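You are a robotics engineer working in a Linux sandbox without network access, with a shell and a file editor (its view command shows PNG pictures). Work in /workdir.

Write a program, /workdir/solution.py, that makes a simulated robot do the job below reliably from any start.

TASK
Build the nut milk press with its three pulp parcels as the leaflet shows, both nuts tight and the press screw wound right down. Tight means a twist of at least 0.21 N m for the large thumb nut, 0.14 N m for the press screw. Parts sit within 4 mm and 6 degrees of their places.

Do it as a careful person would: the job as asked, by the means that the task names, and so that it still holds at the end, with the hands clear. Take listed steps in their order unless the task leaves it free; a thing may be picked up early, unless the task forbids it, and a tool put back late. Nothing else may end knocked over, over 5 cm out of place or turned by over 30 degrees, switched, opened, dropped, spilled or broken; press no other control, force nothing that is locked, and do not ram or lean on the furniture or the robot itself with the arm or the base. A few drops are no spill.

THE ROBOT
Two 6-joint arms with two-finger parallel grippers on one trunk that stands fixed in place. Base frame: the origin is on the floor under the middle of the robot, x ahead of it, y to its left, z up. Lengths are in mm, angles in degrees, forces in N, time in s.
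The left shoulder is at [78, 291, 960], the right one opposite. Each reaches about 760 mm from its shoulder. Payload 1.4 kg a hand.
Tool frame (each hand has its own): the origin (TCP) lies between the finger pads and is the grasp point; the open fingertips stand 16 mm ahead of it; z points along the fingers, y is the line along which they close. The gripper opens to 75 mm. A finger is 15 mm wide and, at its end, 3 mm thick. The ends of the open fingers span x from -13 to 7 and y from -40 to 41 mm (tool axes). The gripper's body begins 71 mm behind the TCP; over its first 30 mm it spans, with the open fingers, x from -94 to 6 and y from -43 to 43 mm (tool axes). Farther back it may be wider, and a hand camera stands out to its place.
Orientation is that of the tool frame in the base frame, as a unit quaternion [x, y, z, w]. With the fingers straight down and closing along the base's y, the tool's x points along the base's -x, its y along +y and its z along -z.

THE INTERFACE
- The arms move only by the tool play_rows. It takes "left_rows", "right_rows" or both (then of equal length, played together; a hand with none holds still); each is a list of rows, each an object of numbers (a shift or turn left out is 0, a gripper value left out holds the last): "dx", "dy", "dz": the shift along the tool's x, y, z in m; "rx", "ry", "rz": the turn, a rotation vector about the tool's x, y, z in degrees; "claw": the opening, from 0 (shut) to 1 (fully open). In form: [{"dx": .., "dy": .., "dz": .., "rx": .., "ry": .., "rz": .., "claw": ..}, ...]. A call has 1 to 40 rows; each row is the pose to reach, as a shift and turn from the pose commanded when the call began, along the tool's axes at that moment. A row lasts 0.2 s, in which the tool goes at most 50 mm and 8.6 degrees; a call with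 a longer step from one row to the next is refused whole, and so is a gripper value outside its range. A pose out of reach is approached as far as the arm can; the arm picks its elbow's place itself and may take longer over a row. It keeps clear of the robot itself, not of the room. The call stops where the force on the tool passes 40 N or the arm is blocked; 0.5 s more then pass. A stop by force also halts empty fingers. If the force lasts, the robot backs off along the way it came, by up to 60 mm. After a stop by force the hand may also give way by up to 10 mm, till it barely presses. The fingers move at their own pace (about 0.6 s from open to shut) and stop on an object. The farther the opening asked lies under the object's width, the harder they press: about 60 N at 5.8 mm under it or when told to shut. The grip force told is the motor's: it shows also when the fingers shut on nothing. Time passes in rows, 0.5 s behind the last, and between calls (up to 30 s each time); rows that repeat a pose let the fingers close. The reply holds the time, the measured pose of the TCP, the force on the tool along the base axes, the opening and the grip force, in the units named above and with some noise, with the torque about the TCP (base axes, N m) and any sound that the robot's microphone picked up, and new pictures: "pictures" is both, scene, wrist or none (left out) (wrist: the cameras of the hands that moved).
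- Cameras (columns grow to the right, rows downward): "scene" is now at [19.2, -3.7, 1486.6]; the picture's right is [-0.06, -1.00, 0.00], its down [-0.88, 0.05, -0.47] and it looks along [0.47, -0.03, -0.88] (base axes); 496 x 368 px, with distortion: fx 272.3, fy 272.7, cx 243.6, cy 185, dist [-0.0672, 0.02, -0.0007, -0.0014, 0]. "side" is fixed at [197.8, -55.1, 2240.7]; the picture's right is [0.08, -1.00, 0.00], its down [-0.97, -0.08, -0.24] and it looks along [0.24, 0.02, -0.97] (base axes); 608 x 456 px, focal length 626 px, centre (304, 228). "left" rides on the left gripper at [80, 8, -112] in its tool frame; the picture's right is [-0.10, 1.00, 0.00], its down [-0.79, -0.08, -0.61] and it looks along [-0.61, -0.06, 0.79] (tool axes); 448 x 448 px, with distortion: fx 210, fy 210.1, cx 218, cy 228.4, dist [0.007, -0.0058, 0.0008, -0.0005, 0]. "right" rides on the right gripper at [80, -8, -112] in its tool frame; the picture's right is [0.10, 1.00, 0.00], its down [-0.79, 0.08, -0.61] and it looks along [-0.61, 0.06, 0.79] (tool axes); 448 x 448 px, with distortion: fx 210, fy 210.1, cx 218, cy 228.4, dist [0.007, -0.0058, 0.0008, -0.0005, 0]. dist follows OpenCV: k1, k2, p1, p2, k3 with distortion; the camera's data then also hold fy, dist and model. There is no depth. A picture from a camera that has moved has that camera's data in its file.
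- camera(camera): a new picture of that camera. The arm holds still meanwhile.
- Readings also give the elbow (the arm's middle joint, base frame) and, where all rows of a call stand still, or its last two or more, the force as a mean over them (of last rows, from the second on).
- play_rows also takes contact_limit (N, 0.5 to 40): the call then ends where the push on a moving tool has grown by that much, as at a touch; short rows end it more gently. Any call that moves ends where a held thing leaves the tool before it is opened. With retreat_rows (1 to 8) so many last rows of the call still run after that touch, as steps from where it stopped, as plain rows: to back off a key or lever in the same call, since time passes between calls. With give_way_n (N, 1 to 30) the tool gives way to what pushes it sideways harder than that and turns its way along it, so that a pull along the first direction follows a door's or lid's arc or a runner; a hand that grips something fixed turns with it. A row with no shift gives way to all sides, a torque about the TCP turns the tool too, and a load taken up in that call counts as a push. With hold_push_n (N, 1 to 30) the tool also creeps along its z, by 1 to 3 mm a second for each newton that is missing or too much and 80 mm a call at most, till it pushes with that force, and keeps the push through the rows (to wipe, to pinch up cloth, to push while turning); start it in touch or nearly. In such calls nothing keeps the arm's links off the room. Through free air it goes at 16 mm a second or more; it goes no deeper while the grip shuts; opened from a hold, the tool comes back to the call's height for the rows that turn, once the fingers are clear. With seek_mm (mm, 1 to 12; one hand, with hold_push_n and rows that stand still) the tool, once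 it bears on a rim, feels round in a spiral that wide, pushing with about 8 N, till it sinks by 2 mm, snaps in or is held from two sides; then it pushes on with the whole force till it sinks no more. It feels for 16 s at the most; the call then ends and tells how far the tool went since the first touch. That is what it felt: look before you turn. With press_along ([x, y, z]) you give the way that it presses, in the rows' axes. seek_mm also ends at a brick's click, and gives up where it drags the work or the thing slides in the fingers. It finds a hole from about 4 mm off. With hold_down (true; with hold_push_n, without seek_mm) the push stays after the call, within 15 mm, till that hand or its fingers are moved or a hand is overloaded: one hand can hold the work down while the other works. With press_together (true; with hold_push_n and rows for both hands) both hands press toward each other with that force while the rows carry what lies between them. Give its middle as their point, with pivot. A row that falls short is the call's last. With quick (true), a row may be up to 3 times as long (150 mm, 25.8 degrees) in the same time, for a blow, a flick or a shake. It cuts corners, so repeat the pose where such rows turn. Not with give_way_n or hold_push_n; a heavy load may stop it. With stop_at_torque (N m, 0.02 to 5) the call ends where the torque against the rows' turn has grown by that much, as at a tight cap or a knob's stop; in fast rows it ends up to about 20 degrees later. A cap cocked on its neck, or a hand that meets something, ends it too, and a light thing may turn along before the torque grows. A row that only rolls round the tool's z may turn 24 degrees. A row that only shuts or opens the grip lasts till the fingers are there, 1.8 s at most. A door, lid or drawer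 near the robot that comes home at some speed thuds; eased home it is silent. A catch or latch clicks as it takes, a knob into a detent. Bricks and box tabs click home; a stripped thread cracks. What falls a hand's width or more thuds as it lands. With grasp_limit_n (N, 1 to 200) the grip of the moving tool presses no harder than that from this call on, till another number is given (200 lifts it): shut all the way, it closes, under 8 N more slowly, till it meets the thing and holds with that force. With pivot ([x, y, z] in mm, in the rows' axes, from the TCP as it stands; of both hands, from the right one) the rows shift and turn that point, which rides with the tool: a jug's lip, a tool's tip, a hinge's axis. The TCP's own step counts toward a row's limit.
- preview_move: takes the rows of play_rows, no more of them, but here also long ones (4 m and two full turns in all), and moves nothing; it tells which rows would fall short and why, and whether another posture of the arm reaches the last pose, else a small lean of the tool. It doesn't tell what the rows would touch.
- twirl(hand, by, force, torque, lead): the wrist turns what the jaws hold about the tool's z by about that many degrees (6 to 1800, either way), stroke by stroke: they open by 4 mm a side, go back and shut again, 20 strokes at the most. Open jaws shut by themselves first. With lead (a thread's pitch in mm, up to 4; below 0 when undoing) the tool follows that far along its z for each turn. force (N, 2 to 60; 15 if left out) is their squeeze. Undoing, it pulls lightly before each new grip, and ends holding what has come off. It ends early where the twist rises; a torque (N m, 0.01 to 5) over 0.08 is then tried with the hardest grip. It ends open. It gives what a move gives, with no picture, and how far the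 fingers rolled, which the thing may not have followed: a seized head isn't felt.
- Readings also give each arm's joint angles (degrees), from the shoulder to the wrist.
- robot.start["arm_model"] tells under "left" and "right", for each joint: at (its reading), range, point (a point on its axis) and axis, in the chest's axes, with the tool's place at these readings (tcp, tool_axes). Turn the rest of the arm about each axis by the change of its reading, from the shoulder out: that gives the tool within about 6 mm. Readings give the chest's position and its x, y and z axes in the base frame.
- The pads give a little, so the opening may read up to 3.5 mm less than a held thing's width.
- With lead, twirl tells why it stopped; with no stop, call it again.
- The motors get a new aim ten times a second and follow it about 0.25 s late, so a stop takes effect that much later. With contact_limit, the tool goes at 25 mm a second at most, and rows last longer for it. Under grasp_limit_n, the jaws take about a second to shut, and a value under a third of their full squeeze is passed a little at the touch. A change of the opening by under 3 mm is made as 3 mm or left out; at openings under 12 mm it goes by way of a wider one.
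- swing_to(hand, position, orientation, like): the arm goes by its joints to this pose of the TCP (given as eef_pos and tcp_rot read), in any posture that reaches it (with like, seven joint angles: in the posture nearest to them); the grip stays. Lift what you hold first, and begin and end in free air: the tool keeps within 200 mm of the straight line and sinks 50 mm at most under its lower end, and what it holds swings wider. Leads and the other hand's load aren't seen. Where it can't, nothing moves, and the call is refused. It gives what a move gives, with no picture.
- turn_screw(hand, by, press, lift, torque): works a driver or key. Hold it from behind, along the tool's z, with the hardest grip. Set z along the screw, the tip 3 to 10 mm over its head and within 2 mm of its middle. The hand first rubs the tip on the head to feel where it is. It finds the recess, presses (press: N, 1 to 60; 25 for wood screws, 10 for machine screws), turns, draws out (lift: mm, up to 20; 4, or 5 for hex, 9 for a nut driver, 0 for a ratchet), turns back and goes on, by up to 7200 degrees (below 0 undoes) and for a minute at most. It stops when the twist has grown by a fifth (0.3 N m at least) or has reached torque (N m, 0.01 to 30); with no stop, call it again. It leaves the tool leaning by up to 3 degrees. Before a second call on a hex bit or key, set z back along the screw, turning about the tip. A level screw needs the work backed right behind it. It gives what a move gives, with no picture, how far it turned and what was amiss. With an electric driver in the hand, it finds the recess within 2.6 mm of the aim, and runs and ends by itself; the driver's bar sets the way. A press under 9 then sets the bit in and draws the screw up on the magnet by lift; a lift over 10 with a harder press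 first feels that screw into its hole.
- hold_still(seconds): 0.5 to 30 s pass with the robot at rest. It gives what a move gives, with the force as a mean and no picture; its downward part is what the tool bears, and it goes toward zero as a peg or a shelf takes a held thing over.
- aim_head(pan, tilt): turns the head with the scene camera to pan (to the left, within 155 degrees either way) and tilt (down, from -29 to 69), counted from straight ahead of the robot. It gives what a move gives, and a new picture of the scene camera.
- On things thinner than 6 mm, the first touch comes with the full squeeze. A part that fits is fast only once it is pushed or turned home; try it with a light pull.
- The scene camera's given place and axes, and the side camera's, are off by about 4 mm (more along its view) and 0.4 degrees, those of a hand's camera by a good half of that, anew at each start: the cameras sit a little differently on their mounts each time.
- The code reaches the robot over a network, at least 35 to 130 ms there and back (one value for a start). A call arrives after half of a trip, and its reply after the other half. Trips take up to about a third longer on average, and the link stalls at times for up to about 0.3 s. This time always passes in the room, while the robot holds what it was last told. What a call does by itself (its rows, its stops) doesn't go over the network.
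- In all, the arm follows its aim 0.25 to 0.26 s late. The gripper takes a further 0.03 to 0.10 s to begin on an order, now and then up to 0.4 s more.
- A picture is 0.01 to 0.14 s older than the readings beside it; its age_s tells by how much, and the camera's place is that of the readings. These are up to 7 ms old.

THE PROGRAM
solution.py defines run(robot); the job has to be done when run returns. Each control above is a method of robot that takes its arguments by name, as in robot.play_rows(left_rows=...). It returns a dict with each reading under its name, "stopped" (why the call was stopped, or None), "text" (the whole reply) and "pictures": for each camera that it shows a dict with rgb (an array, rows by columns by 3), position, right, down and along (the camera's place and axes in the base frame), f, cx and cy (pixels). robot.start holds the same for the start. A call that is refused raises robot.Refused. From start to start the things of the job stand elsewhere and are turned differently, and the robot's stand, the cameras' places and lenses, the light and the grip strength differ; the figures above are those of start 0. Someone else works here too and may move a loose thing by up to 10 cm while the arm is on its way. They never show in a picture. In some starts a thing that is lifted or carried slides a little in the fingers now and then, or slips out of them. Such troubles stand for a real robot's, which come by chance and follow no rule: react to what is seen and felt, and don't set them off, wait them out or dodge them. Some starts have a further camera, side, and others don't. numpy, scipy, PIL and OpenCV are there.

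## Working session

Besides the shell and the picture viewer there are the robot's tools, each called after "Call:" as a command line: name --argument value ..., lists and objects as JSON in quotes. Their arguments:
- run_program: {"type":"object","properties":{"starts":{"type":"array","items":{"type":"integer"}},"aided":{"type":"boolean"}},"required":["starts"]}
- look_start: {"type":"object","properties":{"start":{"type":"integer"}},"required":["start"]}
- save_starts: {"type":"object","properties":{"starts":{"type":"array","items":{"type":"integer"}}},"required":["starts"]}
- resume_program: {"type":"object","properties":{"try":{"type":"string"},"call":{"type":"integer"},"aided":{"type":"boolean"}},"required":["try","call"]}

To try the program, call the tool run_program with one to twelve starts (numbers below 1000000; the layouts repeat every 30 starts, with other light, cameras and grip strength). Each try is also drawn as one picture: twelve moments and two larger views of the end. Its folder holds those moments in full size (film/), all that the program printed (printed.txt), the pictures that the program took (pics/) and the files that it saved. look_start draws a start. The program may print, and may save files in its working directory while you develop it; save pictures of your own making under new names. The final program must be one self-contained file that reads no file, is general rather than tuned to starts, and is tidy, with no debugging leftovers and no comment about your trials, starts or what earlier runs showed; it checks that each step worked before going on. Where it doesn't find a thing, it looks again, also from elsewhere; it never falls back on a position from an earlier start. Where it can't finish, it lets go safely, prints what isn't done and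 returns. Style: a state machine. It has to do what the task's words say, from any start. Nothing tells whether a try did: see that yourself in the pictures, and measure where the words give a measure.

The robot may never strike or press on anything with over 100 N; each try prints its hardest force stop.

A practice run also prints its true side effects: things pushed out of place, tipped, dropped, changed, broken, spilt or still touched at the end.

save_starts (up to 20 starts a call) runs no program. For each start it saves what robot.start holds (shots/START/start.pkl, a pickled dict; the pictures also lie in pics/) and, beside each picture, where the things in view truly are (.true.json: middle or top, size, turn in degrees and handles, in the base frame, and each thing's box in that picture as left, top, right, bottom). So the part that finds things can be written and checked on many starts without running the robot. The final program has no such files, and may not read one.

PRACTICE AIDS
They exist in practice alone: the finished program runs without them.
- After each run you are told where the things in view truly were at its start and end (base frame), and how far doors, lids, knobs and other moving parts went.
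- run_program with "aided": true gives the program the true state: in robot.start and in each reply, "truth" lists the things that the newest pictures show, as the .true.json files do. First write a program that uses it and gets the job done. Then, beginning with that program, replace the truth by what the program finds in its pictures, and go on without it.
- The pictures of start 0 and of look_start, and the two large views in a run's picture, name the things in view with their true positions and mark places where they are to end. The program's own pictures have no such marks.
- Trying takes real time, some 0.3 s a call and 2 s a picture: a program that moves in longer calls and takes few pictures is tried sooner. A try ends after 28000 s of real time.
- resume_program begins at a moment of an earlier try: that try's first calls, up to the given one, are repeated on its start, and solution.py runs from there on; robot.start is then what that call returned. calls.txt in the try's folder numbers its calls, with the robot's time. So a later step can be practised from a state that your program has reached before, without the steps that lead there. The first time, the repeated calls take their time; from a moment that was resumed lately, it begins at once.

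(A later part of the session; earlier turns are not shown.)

View /workdir/w/a.png

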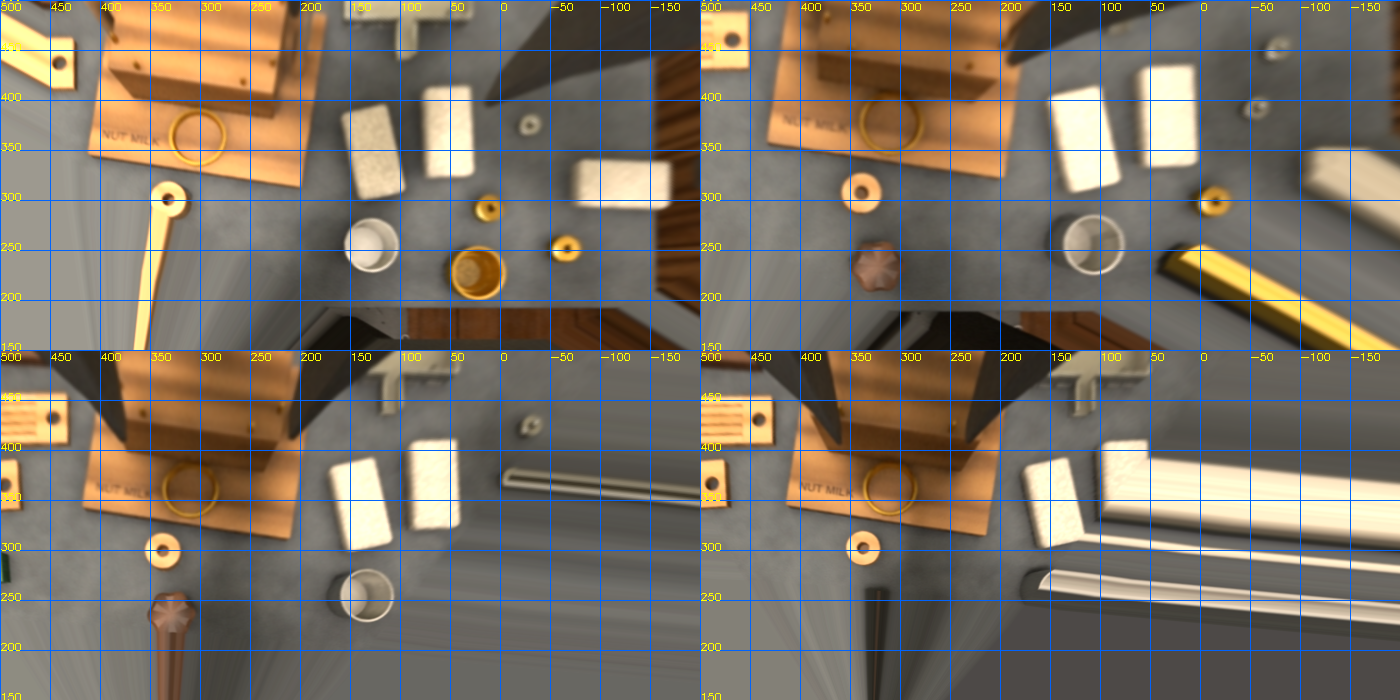

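```bash
cd /workdir && ls -la . src dev w runs && wc -l src/*.py dev/*.py && cat src/a_geometry.py src/b_kinematics.py src/c_shapes.py
```

```text
.:
total 80
drwxr-xr-x 10 agent agent  4096 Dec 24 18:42 .
drwxr-xr-x 22 root  root   4096 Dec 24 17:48 ..
drwxr-xr-x  2 agent agent  4096 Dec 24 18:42 __pycache__
drwxr-xr-x  2 agent agent  4096 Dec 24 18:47 dev
drwxr-xr-x  2 agent agent  4096 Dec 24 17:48 pics
drwxr-xr-x 12 agent agent  4096 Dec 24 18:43 runs
drwxr-xr-x 32 agent agent  4096 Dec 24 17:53 shots
-rw-r--r--  1 agent agent 38184 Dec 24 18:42 solution.py
drwxr-xr-x  2 agent agent  4096 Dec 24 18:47 src
drwxr-xr-x  3 agent agent  4096 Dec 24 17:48 start0
drwxr-xr-x  2 agent agent  4096 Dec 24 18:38 w

dev:
total 64
drwxr-xr-x  2 agent agent 4096 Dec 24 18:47 .
drwxr-xr-x 10 agent agent 4096 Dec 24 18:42 ..
-rw-r--r--  1 agent agent 2291 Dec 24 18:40 fing.py
-rw-r--r--  1 agent agent 1128 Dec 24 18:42 harness.py
-rw-r--r--  1 agent agent 1900 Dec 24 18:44 load.py
-rw-r--r--  1 agent agent   94 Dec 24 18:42 mk.sh
-rw-r--r--  1 agent agent 1356 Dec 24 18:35 plot.py
-rw-r--r--  1 agent agent 2739 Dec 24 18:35 servo0.py
-rw-r--r--  1 agent agent  789 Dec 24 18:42 t_back.py
-rw-r--r--  1 agent agent  694 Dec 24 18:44 t_back2.py
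-rw-r--r--  1 agent agent 1143 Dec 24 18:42 t_ekf.py
-rw-r--r--  1 agent agent  932 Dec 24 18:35 t_fric.py
-rw-r--r--  1 agent agent 3059 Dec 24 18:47 t_phys.py
-rw-r--r--  1 agent agent 4469 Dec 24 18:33 t_survey.py
-rw-r--r--  1 agent agent  763 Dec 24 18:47 t_x.py

runs:
total 48
drwxr-xr-x 12 agent agent 4096 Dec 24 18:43 .
drwxr-xr-x 10 agent agent 4096 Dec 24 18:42 ..
drwxr-xr-x  4 agent agent 4096 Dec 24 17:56 003_start2
drwxr-xr-x  4 agent agent 4096 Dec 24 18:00 004_start0
drwxr-xr-x  4 agent agent 4096 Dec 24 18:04 005_start32
drwxr-xr-x  4 agent agent 4096 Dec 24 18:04 005_start62
drwxr-xr-x  4 agent agent 4096 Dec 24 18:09 006_start62
drwxr-xr-x  4 agent agent 4096 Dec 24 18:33 007_start0
drwxr-xr-x  4 agent agent 4096 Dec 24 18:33 007_start1
drwxr-xr-x  4 agent agent 4096 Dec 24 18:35 008_start0
drwxr-xr-x  4 agent agent 4096 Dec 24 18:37 009_start1
drwxr-xr-x  4 agent agent 4096 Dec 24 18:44 010_start62

src:
total 76
drwxr-xr-x  2 agent agent  4096 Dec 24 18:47 .
drwxr-xr-x 10 agent agent  4096 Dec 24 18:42 ..
-rw-r--r--  1 agent agent  2476 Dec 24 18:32 a_geometry.py
-rw-r--r--  1 agent agent  2827 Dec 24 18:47 b_kinematics.py
-rw-r--r--  1 agent agent  8484 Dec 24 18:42 c_shapes.py
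-rw-r--r--  1 agent agent  6475 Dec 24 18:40 d_view.py
-rw-r--r--  1 agent agent  6072 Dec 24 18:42 e_world.py
-rw-r--r--  1 agent agent 10927 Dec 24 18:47 f_arm.py
-rw-r--r--  1 agent agent  8774 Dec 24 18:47 g_plan.py
-rw-r--r--  1 agent agent  4775 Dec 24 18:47 h_skills.py

w:
total 10304
drwxr-xr-x  2 agent agent    4096 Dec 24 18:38 .
drwxr-xr-x 10 agent agent    4096 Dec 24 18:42 ..
-rw-r--r--  1 agent agent 1044907 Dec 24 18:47 a.png
-rw-r--r--  1 agent agent 2013409 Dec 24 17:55 b.png
-rw-r--r--  1 agent agent    2631 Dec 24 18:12 ba.py
-rw-r--r--  1 agent agent     800 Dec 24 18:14 ba2.py
-rw-r--r--  1 agent agent     611 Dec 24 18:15 err.py
-rw-r--r--  1 agent agent    1807 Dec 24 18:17 err2.py
-rw-r--r--  1 agent agent     682 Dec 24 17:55 geo.py
-rw-r--r--  1 agent agent    1161 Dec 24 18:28 hand.py
-rw-r--r--  1 agent agent    5355 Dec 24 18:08 kin.py
-rw-r--r--  1 agent agent    1894 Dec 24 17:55 lib0.py
-rw-r--r--  1 agent agent 2585493 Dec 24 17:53 m0.png
-rw-r--r--  1 agent agent 2479473 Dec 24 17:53 m1.png
-rw-r--r--  1 agent agent 2327259 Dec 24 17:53 m2.png
-rw-r--r--  1 agent agent     792 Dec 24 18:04 mont.py
-rw-r--r--  1 agent agent    2636 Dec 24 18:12 shapes0.py
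-rw-r--r--  1 agent agent     642 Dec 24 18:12 t1.py
-rw-r--r--  1 agent agent    1214 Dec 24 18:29 t2.py
-rw-r--r--  1 agent agent     779 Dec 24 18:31 t3.py
-rw-r--r--  1 agent agent     524 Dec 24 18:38 t4.py
-rw-r--r--  1 agent agent     988 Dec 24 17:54 tab.py
-rw-r--r--  1 agent agent    7577 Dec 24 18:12 vis0.py
-rw-r--r--  1 agent agent     694 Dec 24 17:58 zero.py
   96 src/a_geometry.py
   64 src/b_kinematics.py
  166 src/c_shapes.py
  127 src/d_view.py
  135 src/e_world.py
  217 src/f_arm.py
  178 src/g_plan.py
  103 src/h_skills.py
   38 dev/fing.py
   20 dev/harness.py
   30 dev/load.py
   18 dev/plot.py
   41 dev/servo0.py
   16 dev/t_back.py
   13 dev/t_back2.py
   20 dev/t_ekf.py
   17 dev/t_fric.py
   46 dev/t_phys.py
   66 dev/t_survey.py
   13 dev/t_x.py
 1424 total
import cv2
import numpy as np

TABLE = 740.0


# ------------------------------------------------------------------ geometry (mm, degrees)

def pose(rotation, position):
    T = np.eye(4)
    T[:3, :3], T[:3, 3] = rotation, position
    return T


def rot(axis, angle):
    c, s = np.cos(np.radians(angle)), np.sin(np.radians(angle))
    if axis == 'x':
        return np.array([[1, 0, 0], [0, c, -s], [0, s, c]])
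    if axis == 'y':
        return np.array([[c, 0, s], [0, 1, 0], [-s, 0, c]])
    return np.array([[c, -s, 0], [s, c, 0], [0, 0, 1]])


def flat(x, y, z=0.0, yaw=0.0):
    return pose(rot('z', yaw), (x, y, z))


def inv(T):
    return pose(T[:3, :3].T, -T[:3, :3].T @ T[:3, 3])


def apply(T, points):
    return points @ T[:3, :3].T + T[:3, 3]


def shifted(T, shift):
    return pose(T[:3, :3], T[:3, 3] + shift)


def raised(T, height):
    return shifted(T, (0, 0, height))


def twist(v):
    """The pose of a shift and a rotation vector."""
    return pose(cv2.Rodrigues(np.radians(v[3:]))[0], v[:3])


def untwist(T):
    R = T[:3, :3]
    axis = np.array([R[2, 1] - R[1, 2], R[0, 2] - R[2, 0], R[1, 0] - R[0, 1]]) / 2
    sine = np.linalg.norm(axis)
    return np.r_[T[:3, 3], axis * np.degrees(np.arctan2(sine, (np.trace(R) - 1) / 2)) / max(sine, 1e-12)]


def between(A, B, share):
    v = untwist(inv(A) @ B)
    return A @ twist(v * share)


def gap(A, B):
    """Distance and angle between two poses."""
    cosine = (np.sum(A[:3, :3] * B[:3, :3]) - 1) / 2
    return np.linalg.norm(A[:3, 3] - B[:3, 3]), np.degrees(np.arccos(np.clip(cosine, -1, 1)))


def bearing(v):
    return np.degrees(np.arctan2(v[1], v[0]))


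def yaw_of(T):
    return bearing(T[:2, 0])


def tilt_of(T):
    return np.degrees(np.arccos(np.clip(T[2, 2], -1, 1)))


def wrap(angle, period=360.0):
    return (angle + period / 2) % period - period / 2


def quaternion(R):
    K = np.array([[R[0, 0] - R[1, 1] - R[2, 2], 0, 0, 0],
                  [R[0, 1] + R[1, 0], R[1, 1] - R[0, 0] - R[2, 2], 0, 0],
                  [R[0, 2] + R[2, 0], R[1, 2] + R[2, 1], R[2, 2] - R[0, 0] - R[1, 1], 0],
                  [R[2, 1] - R[1, 2], R[0, 2] - R[2, 0], R[1, 0] - R[0, 1], np.trace(R)]])
    return np.linalg.eigh(K)[1][:, -1]


DOWN = np.diag([-1.0, 1.0, -1.0])


def tool(position, heading, tilt=0.0, roll=0.0):
    """A tool pose that points down, leaning by tilt toward the heading."""
    return pose(rot('z', heading) @ rot('y', -tilt) @ DOWN @ rot('z', roll), position)


# ------------------------------------------------------------------ arm kinematics

UPPER_ARM, FOREARM, WRIST_LINK = 264.0, np.array([245.0, 0.0, 60.0]), 74.0
SHOULDER = np.array([20.0, 0.0, 0.0])
WRIST_TO_TCP = np.array([44.0, 0.0, 166.3])
JOINT_LOW = np.array([-135.0, -85, 24, -86, -86, -116])
JOINT_HIGH = np.array([135.0, 115, 172, 86, 86, 116])
STIFFNESS = np.radians([80.0, 80, 80, 10, 10, 10])            # N m per degree
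FRICTION = np.array([0.35, 1.6, 1.0, 1.25, 1.15, 0.8])        # how far each joint trails its aim
SAG = np.array([0.0, -0.25, -0.3, 0.0, 0.0, 0.0])
PLAY = np.array([0.11, 0, 0, 0, 0.05, 0])                     # half the slack between a motor and its link
STILL = np.array([0.03, 0.03, 0.03, 0.05, 0.06, 0.12])        # steps too small to bother a joint with


def chain(root, q):
    """The tool pose, and a point on and the direction of each joint's axis."""
    R = rot('z', q[0])
    points, axes = [root, root + R @ SHOULDER], [R[:, 2]] + 3 * [R[:, 1]]
    R = R @ rot('y', q[1])
    points.append(points[-1] + UPPER_ARM * R[:, 2])
    R = R @ rot('y', q[2] - 90)
    points.append(points[-1] + R @ FOREARM)
    R = R @ rot('y', q[3] - 90)
    points += 2 * [points[-1] - WRIST_LINK * R[:, 2]]
    axes.append(R[:, 0])
    R = R @ rot('x', q[4]) @ DOWN @ rot('z', q[5])
    axes.append(R[:, 2])
    return pose(R, points[-1] + R @ WRIST_TO_TCP), np.array(points), np.array(axes)


def forward(root, q):
    return chain(root, q)[0]


def jacobian(root, q):
    """Tool shift (m) and turn (rad) for one radian of each joint."""
    T, points, axes = chain(root, q)
    return np.vstack([np.cross(axes, T[:3, 3] - points).T / 1000, axes.T])


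def inverse(root, T):
    """Joint angles of the elbow-up posture; None beyond the arm's length."""
    wrist = T[:3, 3] - T[:3, :3] @ WRIST_TO_TCP - root
    swing = bearing(wrist)
    R = rot('z', -swing) @ T[:3, :3]
    side = np.degrees(np.arcsin(np.clip(R[1, 2], -1, 1)))
    pitch = np.degrees(np.arctan2(-R[0, 2], -R[2, 2]))
    roll = bearing(((rot('y', pitch) @ rot('x', side) @ DOWN).T @ R)[:, 0])
    out = np.hypot(wrist[0], wrist[1]) - SHOULDER[0] + WRIST_LINK * np.sin(np.radians(pitch))
    up = wrist[2] + WRIST_LINK * np.cos(np.radians(pitch))
    lower = np.linalg.norm(FOREARM)
    cosine = (out ** 2 + up ** 2 - UPPER_ARM ** 2 - lower ** 2) / (2 * UPPER_ARM * lower)
    if abs(cosine) > 1:
        return None
    bend = np.arccos(cosine)
    lift = np.degrees(np.arctan2(out, up) - np.arctan2(lower * np.sin(bend), UPPER_ARM + lower * cosine))
    elbow = np.degrees(bend + np.arctan2(FOREARM[2], FOREARM[0]))
    return np.array([swing, lift, elbow, pitch + 180 - lift - elbow, side, roll])


def within_limits(q, margin=0.0):
    return q is not None and (q >= JOINT_LOW + margin).all() and (q <= JOINT_HIGH - margin).all()


# ------------------------------------------------------------------ shapes of the parts and of the hand

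class Shape:
    """Boxes and upright tubes, with points along their edges. The origin is under the middle."""
    SPACING = 3.0

    def __init__(self, period=180.0):
        self.period = period                      # the turn after which it looks the same; 0 if round
        self.boxes, self.tubes = [], []
        self.points, self.tangents = np.zeros((0, 3)), np.zeros((0, 3))
        self.flanks = np.zeros((0, 4))

    def line(self, a, b):
        a, b = np.array(a, float), np.array(b, float)
        length = np.linalg.norm(b - a)
        n = max(2, int(length / self.SPACING))
        self.points = np.vstack([self.points, a + np.outer((np.arange(n) + 0.5) / n, b - a)])
        self.tangents = np.vstack([self.tangents, np.tile((b - a) / length, (n, 1))])
        return self

    def path(self, corners, z):
        for a, b in zip(corners, corners[1:]):
            self.line((*a, z), (*b, z))
        return self

    def circle(self, x, y, z, radius):
        a = np.linspace(0, 2 * np.pi, max(16, int(2 * np.pi * radius / self.SPACING)), endpoint=False)
        self.points = np.vstack([self.points, np.c_[x + radius * np.cos(a), y + radius * np.sin(a), z + 0 * a]])
        self.tangents = np.vstack([self.tangents, np.c_[-np.sin(a), np.cos(a), 0 * a]])
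        return self

    def solid(self, *bounds):
        self.boxes.append(np.array(bounds, float).reshape(3, 2))
        return self

    def box(self, y, length, width, low, high, foot=True):
        corners = [(i * length / 2, y + j * width / 2) for i, j in ((-1, -1), (1, -1), (1, 1), (-1, 1))]
        for z in (high, low)[:1 + foot]:
            self.path(corners + corners[:1], z)
        if high - low > 30:
            for corner in corners:
                self.line((*corner, low), (*corner, high))
        return self.solid(-length / 2, length / 2, y - width / 2, y + width / 2, low, high)

    def tube(self, x, y, inner, outer, low, high, foot=True, top=True):
        for radius, z, drawn in ((outer, high, top), (inner, high, top and inner), (outer, low, foot)):
            if drawn:
                self.circle(x, y, z, radius)
        for z in np.arange(low + 2, high - 1.9, self.SPACING) if high - low > 5 else ():
            self.flanks = np.vstack([self.flanks, (x, y, z, outer)])
        self.tubes.append((x, y, inner, outer, low, high))
        return self

    def edges(self, eye):
        """Edge points and their directions, with the outlines of the tubes as seen from eye."""
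        middle, radius = self.flanks[:, :3], self.flanks[:, 3:]
        toward = (eye - middle) * (1, 1, 0)
        far = np.linalg.norm(toward, axis=1, keepdims=True)
        cosine = np.minimum(radius / far, 1)
        front = middle + radius * cosine * toward / far
        aside = radius * np.sqrt(1 - cosine ** 2) * toward[:, [1, 0, 2]] * (-1, 1, 0) / far
        return (np.vstack([self.points, front + aside, front - aside]),
                np.vstack([self.tangents, np.tile((0, 0, 1.0), (2 * len(middle), 1))]))

    def hides(self, eye, points, skin=0.25):
        rays = points - eye
        rays[np.abs(rays) < 1e-9] = 1e-9
        hidden = np.zeros(len(points), bool)
        for box in self.boxes:
            a, b = (box[:, 0] + skin - eye) / rays, (box[:, 1] - skin - eye) / rays
            hidden |= np.maximum(np.minimum(a, b).max(1), 0) < np.minimum(np.maximum(a, b).min(1), 1)
        for x, y, inner, outer, low, high in self.tubes:
            a, b = (low + skin - eye[2]) / rays[:, 2], (high - skin - eye[2]) / rays[:, 2]
            first, last = np.maximum(np.minimum(a, b), 0), np.minimum(np.maximum(a, b), 1)
            off, run = eye[:2] - (x, y), rays[:, :2]
            nearest = np.clip(-(run @ off) / (run ** 2).sum(1), first, last)
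            r = [np.linalg.norm(off + t[:, None] * run, axis=1) for t in (nearest, first, last)]
            hidden |= (first < last) & (r[0] < outer - skin) & (np.maximum(r[1], r[2]) > inner + skin * (inner > 0))
        return hidden

    @property
    def size(self):
        return self.points.max(0) - self.points.min(0) * (1, 1, 0)


POST_X, POST_Y, RING_Y = 97.0, 28.0, -60.0
SHOULDER_Z, STUD_Z = 178.0, 212.0
DIM = dict(pl=14, pw=158, pd=112, ph=68, ri=29, ro=32, rh=18, pr=7, sr=4, hr=8.25, slat=2.4, slx=79, bt=11, bri=19.5, bro=22.5,
           gh=4.4, gro=11, gri=5.6, panw=2, spw=20, sph=11, sv1=24.4, svi=25.3, svi2=21.6, coli=4.4, nuti=4.4, nutr=14.7, nutz=5.8, nutb=9,
           kr=22, kz=35, kh=50, shr=5, pcl=100, pcw=52, pch=14.5, py=28, ry=-60, px=97, sh=178, cupi=25)


def make_shapes(dim=DIM):
    class d: pass
    d = d(); d.__dict__.update(dim)
    base = Shape(360).box(0, 240, 195, 0, d.pl).box(d.py, d.pw, d.pd, d.pl, d.ph).tube(0, d.ry, d.ri, d.ro, d.pl, d.rh, foot=False)
    rack = Shape().box(0, 226, 56, 0, 8)
    short = Shape().box(0, 128, 56, 0, 10)
    board = Shape().box(0, 226, 56, 0, d.bt).tube(0, 0, d.bri, d.bro, d.bt, 16, foot=False)
    bar = Shape().box(0, 232, 34, 0, 14).circle(0, 0, 14, d.gro).circle(0, 0, 14, d.gri)
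    for x in (-d.px, d.px):
        base.tube(x, d.py, 0, d.pr, d.pl, d.sh, foot=False).tube(x, d.py, 0, d.sr, d.sh, STUD_Z - 2, foot=False, top=False)
        rack.circle(x, 0, 8, d.hr)
        board.circle(x, 0, d.bt, d.hr)
        bar.circle(x, 0, 14, d.gh)
    pan = Shape(360).solid(-70, 70, -48, 48, 0, 2).solid(-70, 70, 46, 48, 0, 17).solid(-10, 10, -84, -48, 0, 2)
    s = d.spw / 2
    for side in (-1, 1):
        for inset in (0, d.panw):
            x, y = side * (70 - inset), 48 - inset
            pan.path([(side * s, -y), (x, -y), (x, y), (0, y)], 17)
            pan.line((side * (s - inset), -48, d.sph), (side * (s - inset), -84, d.sph))
        pan.path([(0, -84), (side * s, -84), (side * s, -48), (side * 70, -48), (side * 70, 48), (0, 48)], 0)
        pan.solid(*sorted((side * 68, side * 70)), -48, 48, 0, 17).solid(*sorted((side * 10, side * 70)), -48, -46, 0, 17)
        pan.solid(*sorted((side * 8, side * 10)), -84, -48, 0, 11)
    return {
        'base': base, 'pan': pan, 'rack': rack, 'short rack': short, 'board': board, 'bar': bar,
        'parcel': Shape().box(0, d.pcl, d.pcw, 1.5, d.pch),
        'block': Shape(0).tube(0, 0, 0, 18, 0, 16),
        'cup': Shape(0).tube(0, 0, d.cupi, 27.5, 0, 36),
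        'sieve': Shape(0).tube(0, 0, d.svi, 28.5, 12, 24).tube(0, 0, d.svi2, d.sv1, 0, 12, top=False).circle(0, 0, 12, d.svi2),
        'collar': Shape(0).tube(0, 0, d.coli, 11, 0, 8),
        'nut': Shape(0).tube(0, 0, d.nuti, d.nutr, d.nutz, 15).tube(0, 0, 0, d.nutb, 0, d.nutz, top=False),
        'screw': Shape(0).tube(0, 0, 0, d.kr, d.kz, d.kh).tube(0, 0, 0, d.shr, 0, d.kz, top=False),
        'holder': Shape(0).tube(0, 0, 6.5, 19, 0, 24),
    }


SHAPES = make_shapes()

# Cross-sections of a finger, from its tip back: z, least x, greatest x, thickness.
FINGER = np.array([[16, -5.8, 5.7, 2.8], [-3, -21.5, 5, 6.6], [-11, -26, 5.3, 8.2], [-25, -35.1, 6, 12.8],
                   [-41, -60, 7, 20], [-52, -94, 7, 27], [-68, -94, 7, 28]])
# Least and greatest x, y and z of the rails and of the motor behind them.
PALM = np.array([[[-94, 8], [-47, 47], [-102, -67]], [[-75, -14], [-31, 31], [-200, -102]]], float)


def finger_pieces(opening, finger=FINGER):
    """The corners of the convex pieces that make up both fingers."""
    return [np.array([(x, side * (opening / 2 + y), z) for z, x0, x1, thick in finger[i:i + 2]
                      for x in (x0, x1) for y in (0, thick)])
            for side in (-1, 1) for i in range(len(finger) - 1)]


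def finger_outline(opening, finger=FINGER):
    """The edges that the hand's own camera sees of the open fingers."""
    shape = Shape()
    for side in (-1, 1):
        inner = [(x0, side * opening / 2, z) for z, x0, _, _ in finger[:4]]
        outer = [(x1, side * (opening / 2 + thick), z) for z, _, x1, thick in finger[:5]]
        tip = (finger[0, 2], side * opening / 2, finger[0, 0])
        corners = inner[::-1] + [tip] + outer
        for a, b in zip(corners, corners[1:]):
            shape.line(a, b)
    return shape


def box_corners(box):
    return np.array([(x, y, z) for x in box[0] for y in box[1] for z in box[2]])


def camera_mount(side):
    right, along = np.array([-0.0979 * side, 0.9952, 0]), np.array([-0.6082, -0.0598 * side, 0.7915])
    return pose(np.array([right, np.cross(along, right), along]).T, (79.6, 8.0 * side, -112.0))
```

```bash
cd /workdir && cat src/d_view.py src/e_world.py
```

```text
# ------------------------------------------------------------------ pictures

class View:
    """A picture, its lens and the pose of the camera that took it."""

    def __init__(self, picture):
        self.rgb = picture['rgb']
        self.focal = np.array([picture['f'], picture.get('fy', picture['f'])])
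        self.centre = np.array([picture['cx'], picture['cy']])
        self.lens = np.array(picture.get('dist', np.zeros(5)), float)
        u, _, v = np.linalg.svd(np.array([picture['right'], picture['down'], picture['along']]).T)
        self.T = pose(u @ v, picture['position'])
        self.smooth = cv2.GaussianBlur(self.rgb.astype(np.float32), (0, 0), 0.7)
        self.free = np.pad(np.ones(np.subtract(self.rgb.shape[:2], 4), np.uint8), 2)

    def project(self, points):
        """Pixels of points given in the camera's frame."""
        z = np.maximum(points[:, 2], 1.0)
        x, y = points[:, 0] / z, points[:, 1] / z
        r = np.minimum(x * x + y * y, 3)
        k1, k2, p1, p2, _ = self.lens
        k = 1 + r * (k1 + r * k2)
        return np.c_[x * k + 2 * p1 * x * y + p2 * (r + 2 * x * x),
                     y * k + p1 * (r + 2 * y * y) + 2 * p2 * x * y] * self.focal + self.centre

    def pixels(self, points):
        return self.project(apply(inv(self.T), points))

    def blank(self, pieces, margin):
        """Marks the convex pieces, given in the camera's frame, as hiding the scene."""
        mask = np.zeros_like(self.free)
        for corners in pieces:
            if (corners[:, 2] > 0).any():
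                uv = np.clip(self.project(corners), -4000, 4000)
                cv2.fillConvexPoly(mask, cv2.convexHull(np.round(uv).astype(np.int32)), 1)
        self.free[cv2.dilate(mask, np.ones((2 * margin + 1,) * 2)) > 0] = 0

    def shows(self, uv):
        i = np.clip(np.round(uv), 0, np.array(self.free.shape[::-1]) - 1).astype(int)
        return self.free[i[..., 1], i[..., 0]] > 0

    def colours(self, uv):
        uv = uv.astype(np.float32)
        return cv2.remap(self.smooth, uv[..., 0], uv[..., 1], cv2.INTER_LINEAR, borderMode=cv2.BORDER_REPLICATE)

    def edges_across(self, uv, normals, reach, masked=True):
        """Offsets and strengths (0 to 1) of the edges met along each normal, in steps of half a pixel."""
        steps = np.arange(-reach - 1, reach + 1.01, 0.5)
        line = uv[:, None] + steps[None, :, None] * normals[:, None]
        along = (normals[:, ::-1] * (-1, 1))[:, None]
        profile = sum(self.colours(line + k * along) for k in (-1, 0, 1)) / 3
        slope = np.linalg.norm(profile[:, 2:] - profile[:, :-2], axis=2)
        before, here, after = slope[:, :-2], slope[:, 1:-1], slope[:, 2:]
        peak = (here > before) & (here >= after)
        if masked:
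            peak &= self.shows(line[:, 2:-2])
        offsets = steps[2:-2] + 0.25 * np.clip((before - after) / np.minimum(before + after - 2 * here, -1e-6), -1, 1)
        faint = 0.36 * (profile[:, 2:-2].mean(2) + 10)
        return offsets, peak * here ** 2 / (here ** 2 + faint)


class Edges:
    """The edge points of one shape that a view should show."""

    def __init__(self, view, shape, T, blockers=(), masked=True):
        self.view, self.masked = view, masked
        local = inv(view.T) @ T
        points, tangents = shape.edges(inv(local)[:3, 3])
        seen = apply(local, points)
        uv = view.project(seen)
        step = view.project(apply(local, points + 0.5 * tangents)) - uv
        length = np.linalg.norm(step, axis=1)
        scale = view.focal[0] / np.maximum(seen[:, 2], 1)
        self.scale = np.median(scale)
        keep = (seen[:, 2] > 25) & (length > 0.12 * scale) & (view.shows(uv) | (not masked))
        keep &= np.arange(len(points)) % max(1, min(int(1.3 / self.scale), len(points) // 60)) == 0
        index = np.nonzero(keep)[0]
        for other, U in blockers:
            if len(index):
                index = index[~other.hides(apply(inv(U), view.T[:3, 3]), apply(inv(U) @ T, points[index]))]
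        self.index, self.points = index, points[index]
        self.normals = (step[index] / length[index, None])[:, ::-1] * (-1, 1)

    def __len__(self):
        return len(self.index)

    def linearise(self, local):
        """Pixels at this pose in the camera's frame, and how twists of the camera and of the shape move them."""
        seen = apply(local, self.points)
        n, z = self.normals * self.view.focal, seen[:, 2]
        pull = np.c_[n, -(n * seen[:, :2]).sum(1) / z] / z[:, None]
        own = pull @ local[:3, :3]
        return (self.view.project(seen), -np.c_[pull, np.radians(np.cross(seen, pull))],
                np.c_[own, np.radians(np.cross(self.points, own))])

    def match(self, uv, spread):
        """For each point, the offset to the picture's edge and the trust in it."""
        offsets, strength = self.view.edges_across(uv, self.normals, int(2.5 * spread) + 1, self.masked)
        weight = strength * np.exp(-0.5 * (offsets / spread) ** 2)
        total = weight.sum(1)
        return (weight * offsets).sum(1) / (total + 1e-9), total / (total + 0.15)


def best_shift(view, uv, normals, moves, covariance):
    """Grid search over the three directions that are least known, for the twist that lays points on edges."""
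    values, vectors = np.linalg.eigh(covariance)
    root = vectors * np.sqrt(np.maximum(values, 0))
    _, sizes, turn = np.linalg.svd(moves @ root, full_matrices=False)
    sizes = sizes[:3] / np.sqrt(len(uv))
    if sizes[0] < 0.7:
        return np.zeros(len(covariance))
    step = max(0.8, (np.prod(np.maximum(5 * sizes, 1)) / 6000) ** (1 / 3))
    grid = np.array(np.meshgrid(*[np.arange(-int(2.6 * s / step), int(2.6 * s / step) + 1) * step / max(s, 1e-6)
                                  for s in sizes])).reshape(3, -1).T
    twists = grid @ (root @ turn[:3].T).T
    some = slice(None, None, len(uv) // 400 + 1)
    shifts = twists @ moves[some].T
    reach = int(min(np.abs(shifts).max(), 70)) + 3
    _, strength = view.edges_across(uv[some], normals[some], reach)
    width = 2 * max(step, 1.0)
    nearness = cv2.dilate(strength.astype(np.float32), np.ones((1, 2 * int(width / 2) + 1)))
    nearness = cv2.GaussianBlur(nearness, (2 * int(2 * width) + 1, 1), width * 0.6)
    columns = np.clip(np.round(2 * (shifts + reach)), 0, nearness.shape[1] - 1).astype(int)
    score = nearness[np.arange(len(nearness)), columns].mean(1)
    return twists[np.argmax(score - 0.006 * (grid ** 2).sum(1))]


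# ------------------------------------------------------------------ what is known of the scene

LYING = np.array([1.0, 1.0, 0.02, 0.01, 0.01, 1.0])        # how a thing on the table may be off, per mm or degree


class Thing:
    """A part. T is its pose in the room, or in the tool's frame while an arm holds it."""

    def __init__(self, kind, T, slots):
        self.kind, self.shape, self.T, self.slots = kind, SHAPES[kind], T, slots
        self.arm = None
        self.fitted = False            # it has its place on the press
        self.quality = None            # how well its edges matched in the newest picture; None if not in view

    @property
    def place(self):
        return self.arm.pose @ self.T if self.arm else self.T


class World:
    """One Kalman filter over the poses of all things and the errors of the arms, fed with edges in pictures."""
    POINTS_PER_THING = 40

    def __init__(self):
        self.things = []
        self.cov = np.zeros((0, 0))

    def allot(self, sigmas):
        n = len(self.cov)
        self.cov = np.pad(self.cov, (0, len(sigmas)))
        slots = slice(n, n + len(sigmas))
        self.forget(slots, sigmas)
        return slots

    def forget(self, slots, sigmas):
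        self.cov[slots] = self.cov[:, slots] = 0
        self.cov[slots, slots] = np.diag(np.square(sigmas))

    def add(self, kind, T, doubt):
        thing = Thing(kind, T, self.allot(np.ones(6)))
        self.things.append(thing)
        self.put(thing, T, LYING * doubt)
        return thing

    def put(self, thing, T, sigmas, arm=None):
        thing.T, thing.arm = T, arm
        self.forget(thing.slots, np.multiply(sigmas, [1, 1, 1, 1, 1, 1 if thing.shape.period else 1e-3]))

    def doubt(self, things, sigmas):
        """Allows for a shift and turn that these things have made together with the first of them."""
        spread = np.zeros((len(self.cov), 6))
        for thing in things:
            link = inv(thing.T) @ things[0].T
            for k in range(6):
                spread[thing.slots, k] = untwist(link @ twist(np.eye(6)[k] * 0.01) @ inv(link)) * 100 * sigmas[k]
        self.cov += spread @ spread.T

    def of_kind(self, kind):
        return [thing for thing in self.things if thing.kind == kind]

    def correct(self, change, arm):
        for thing in self.things:
            thing.T = thing.T @ twist(change[thing.slots])
        for each in arm.both:
            each.errors += change[each.slots]

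    def edges(self, view, arm, things):
        places = {thing: view.T @ inv(arm.mount) @ thing.T if thing.arm is arm else thing.place for thing in self.things}
        blockers = [(thing.shape, T) for thing, T in places.items()]
        found = {}
        for thing in things:
            edges = Edges(view, thing.shape, places[thing], blockers)
            if len(edges) >= max(8, 0.06 * len(thing.shape.points) * min(1, edges.scale)):
                found[thing] = edges
        return found

    def observe(self, view, arm, q):
        """Fits all things in a picture that the arm's camera took at the joint angles q."""
        for thing in self.things:
            thing.quality = None
            if not thing.arm:
                self.cov[thing.slots, thing.slots] += np.diag(np.square(LYING * [0.1, 0.1, 1, 1, 1, 0.04]))
        arm.age_errors(q)
        camera = np.zeros((6, len(self.cov)))
        camera[:, arm.slots] = arm.camera_derivatives(q)
        things = [thing for thing in self.things if thing.arm in (None, arm)]
        total = np.zeros(len(self.cov))

        def step(change):
            self.correct(change, arm)
            total[:] += change
            view.T = arm.true_pose(q) @ arm.mount

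        def rows(thing, edges):
            uv, by_camera, by_thing = edges.linearise(inv(arm.mount if thing.arm else view.T) @ thing.T)
            moves = (by_camera * (not thing.arm)) @ camera
            moves[:, thing.slots] = by_thing
            return uv, moves

        step(total * 0)
        seen = self.edges(view, arm, things)
        standing = [thing for thing in seen if not thing.arm]
        if standing:
            lines = [seen[thing].linearise(inv(view.T) @ thing.T) for thing in standing]
            spread = camera @ self.cov @ camera.T
            turn = best_shift(view, np.vstack([line[0] for line in lines]), np.vstack([seen[t].normals for t in standing]),
                              np.vstack([line[1] for line in lines]), spread)
            step(self.cov @ camera.T @ np.linalg.solve(spread, turn))
        for spread in (3, 2.2, None, 2, 1.4, 1.1, 0.9, 0.8, 0.8):
            if spread in (3, None, 1.4):
                seen = self.edges(view, arm, things)
            if spread is None:
                for thing, edges in seen.items():
                    uv, moves = rows(thing, edges)
                    own, shift = self.cov[thing.slots, thing.slots], np.zeros(len(total))
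                    if thing.arm or not thing.fitted:
                        shift[thing.slots] = best_shift(view, uv, edges.normals, moves[:, thing.slots], own)
                        step(shift)
                continue
            info, pull = np.zeros_like(self.cov), np.zeros(len(total))
            for thing, edges in seen.items():
                uv, moves = rows(thing, edges)
                offsets, trust = edges.match(uv, spread)
                thing.quality = trust.mean()
                noise = 0.3 ** 2 + (0.3 * edges.scale) ** 2 + (0.4 * spread) ** 2
                share = min(1, self.POINTS_PER_THING * np.sqrt(thing.shape.size[0] / 100) / len(edges))
                weights = trust * share * np.clip((thing.quality - 0.25) / 0.2, 0, 1) / noise
                used = np.r_[arm.slots, thing.slots]
                info[np.ix_(used, used)] += moves[:, used].T @ (moves[:, used] * weights[:, None])
                pull += moves.T @ (weights * offsets)
            after = np.linalg.solve(np.eye(len(total)) + self.cov @ info, self.cov)
            step(after @ (pull + info @ total) - total)
        self.cov = (after + after.T) / 2
```

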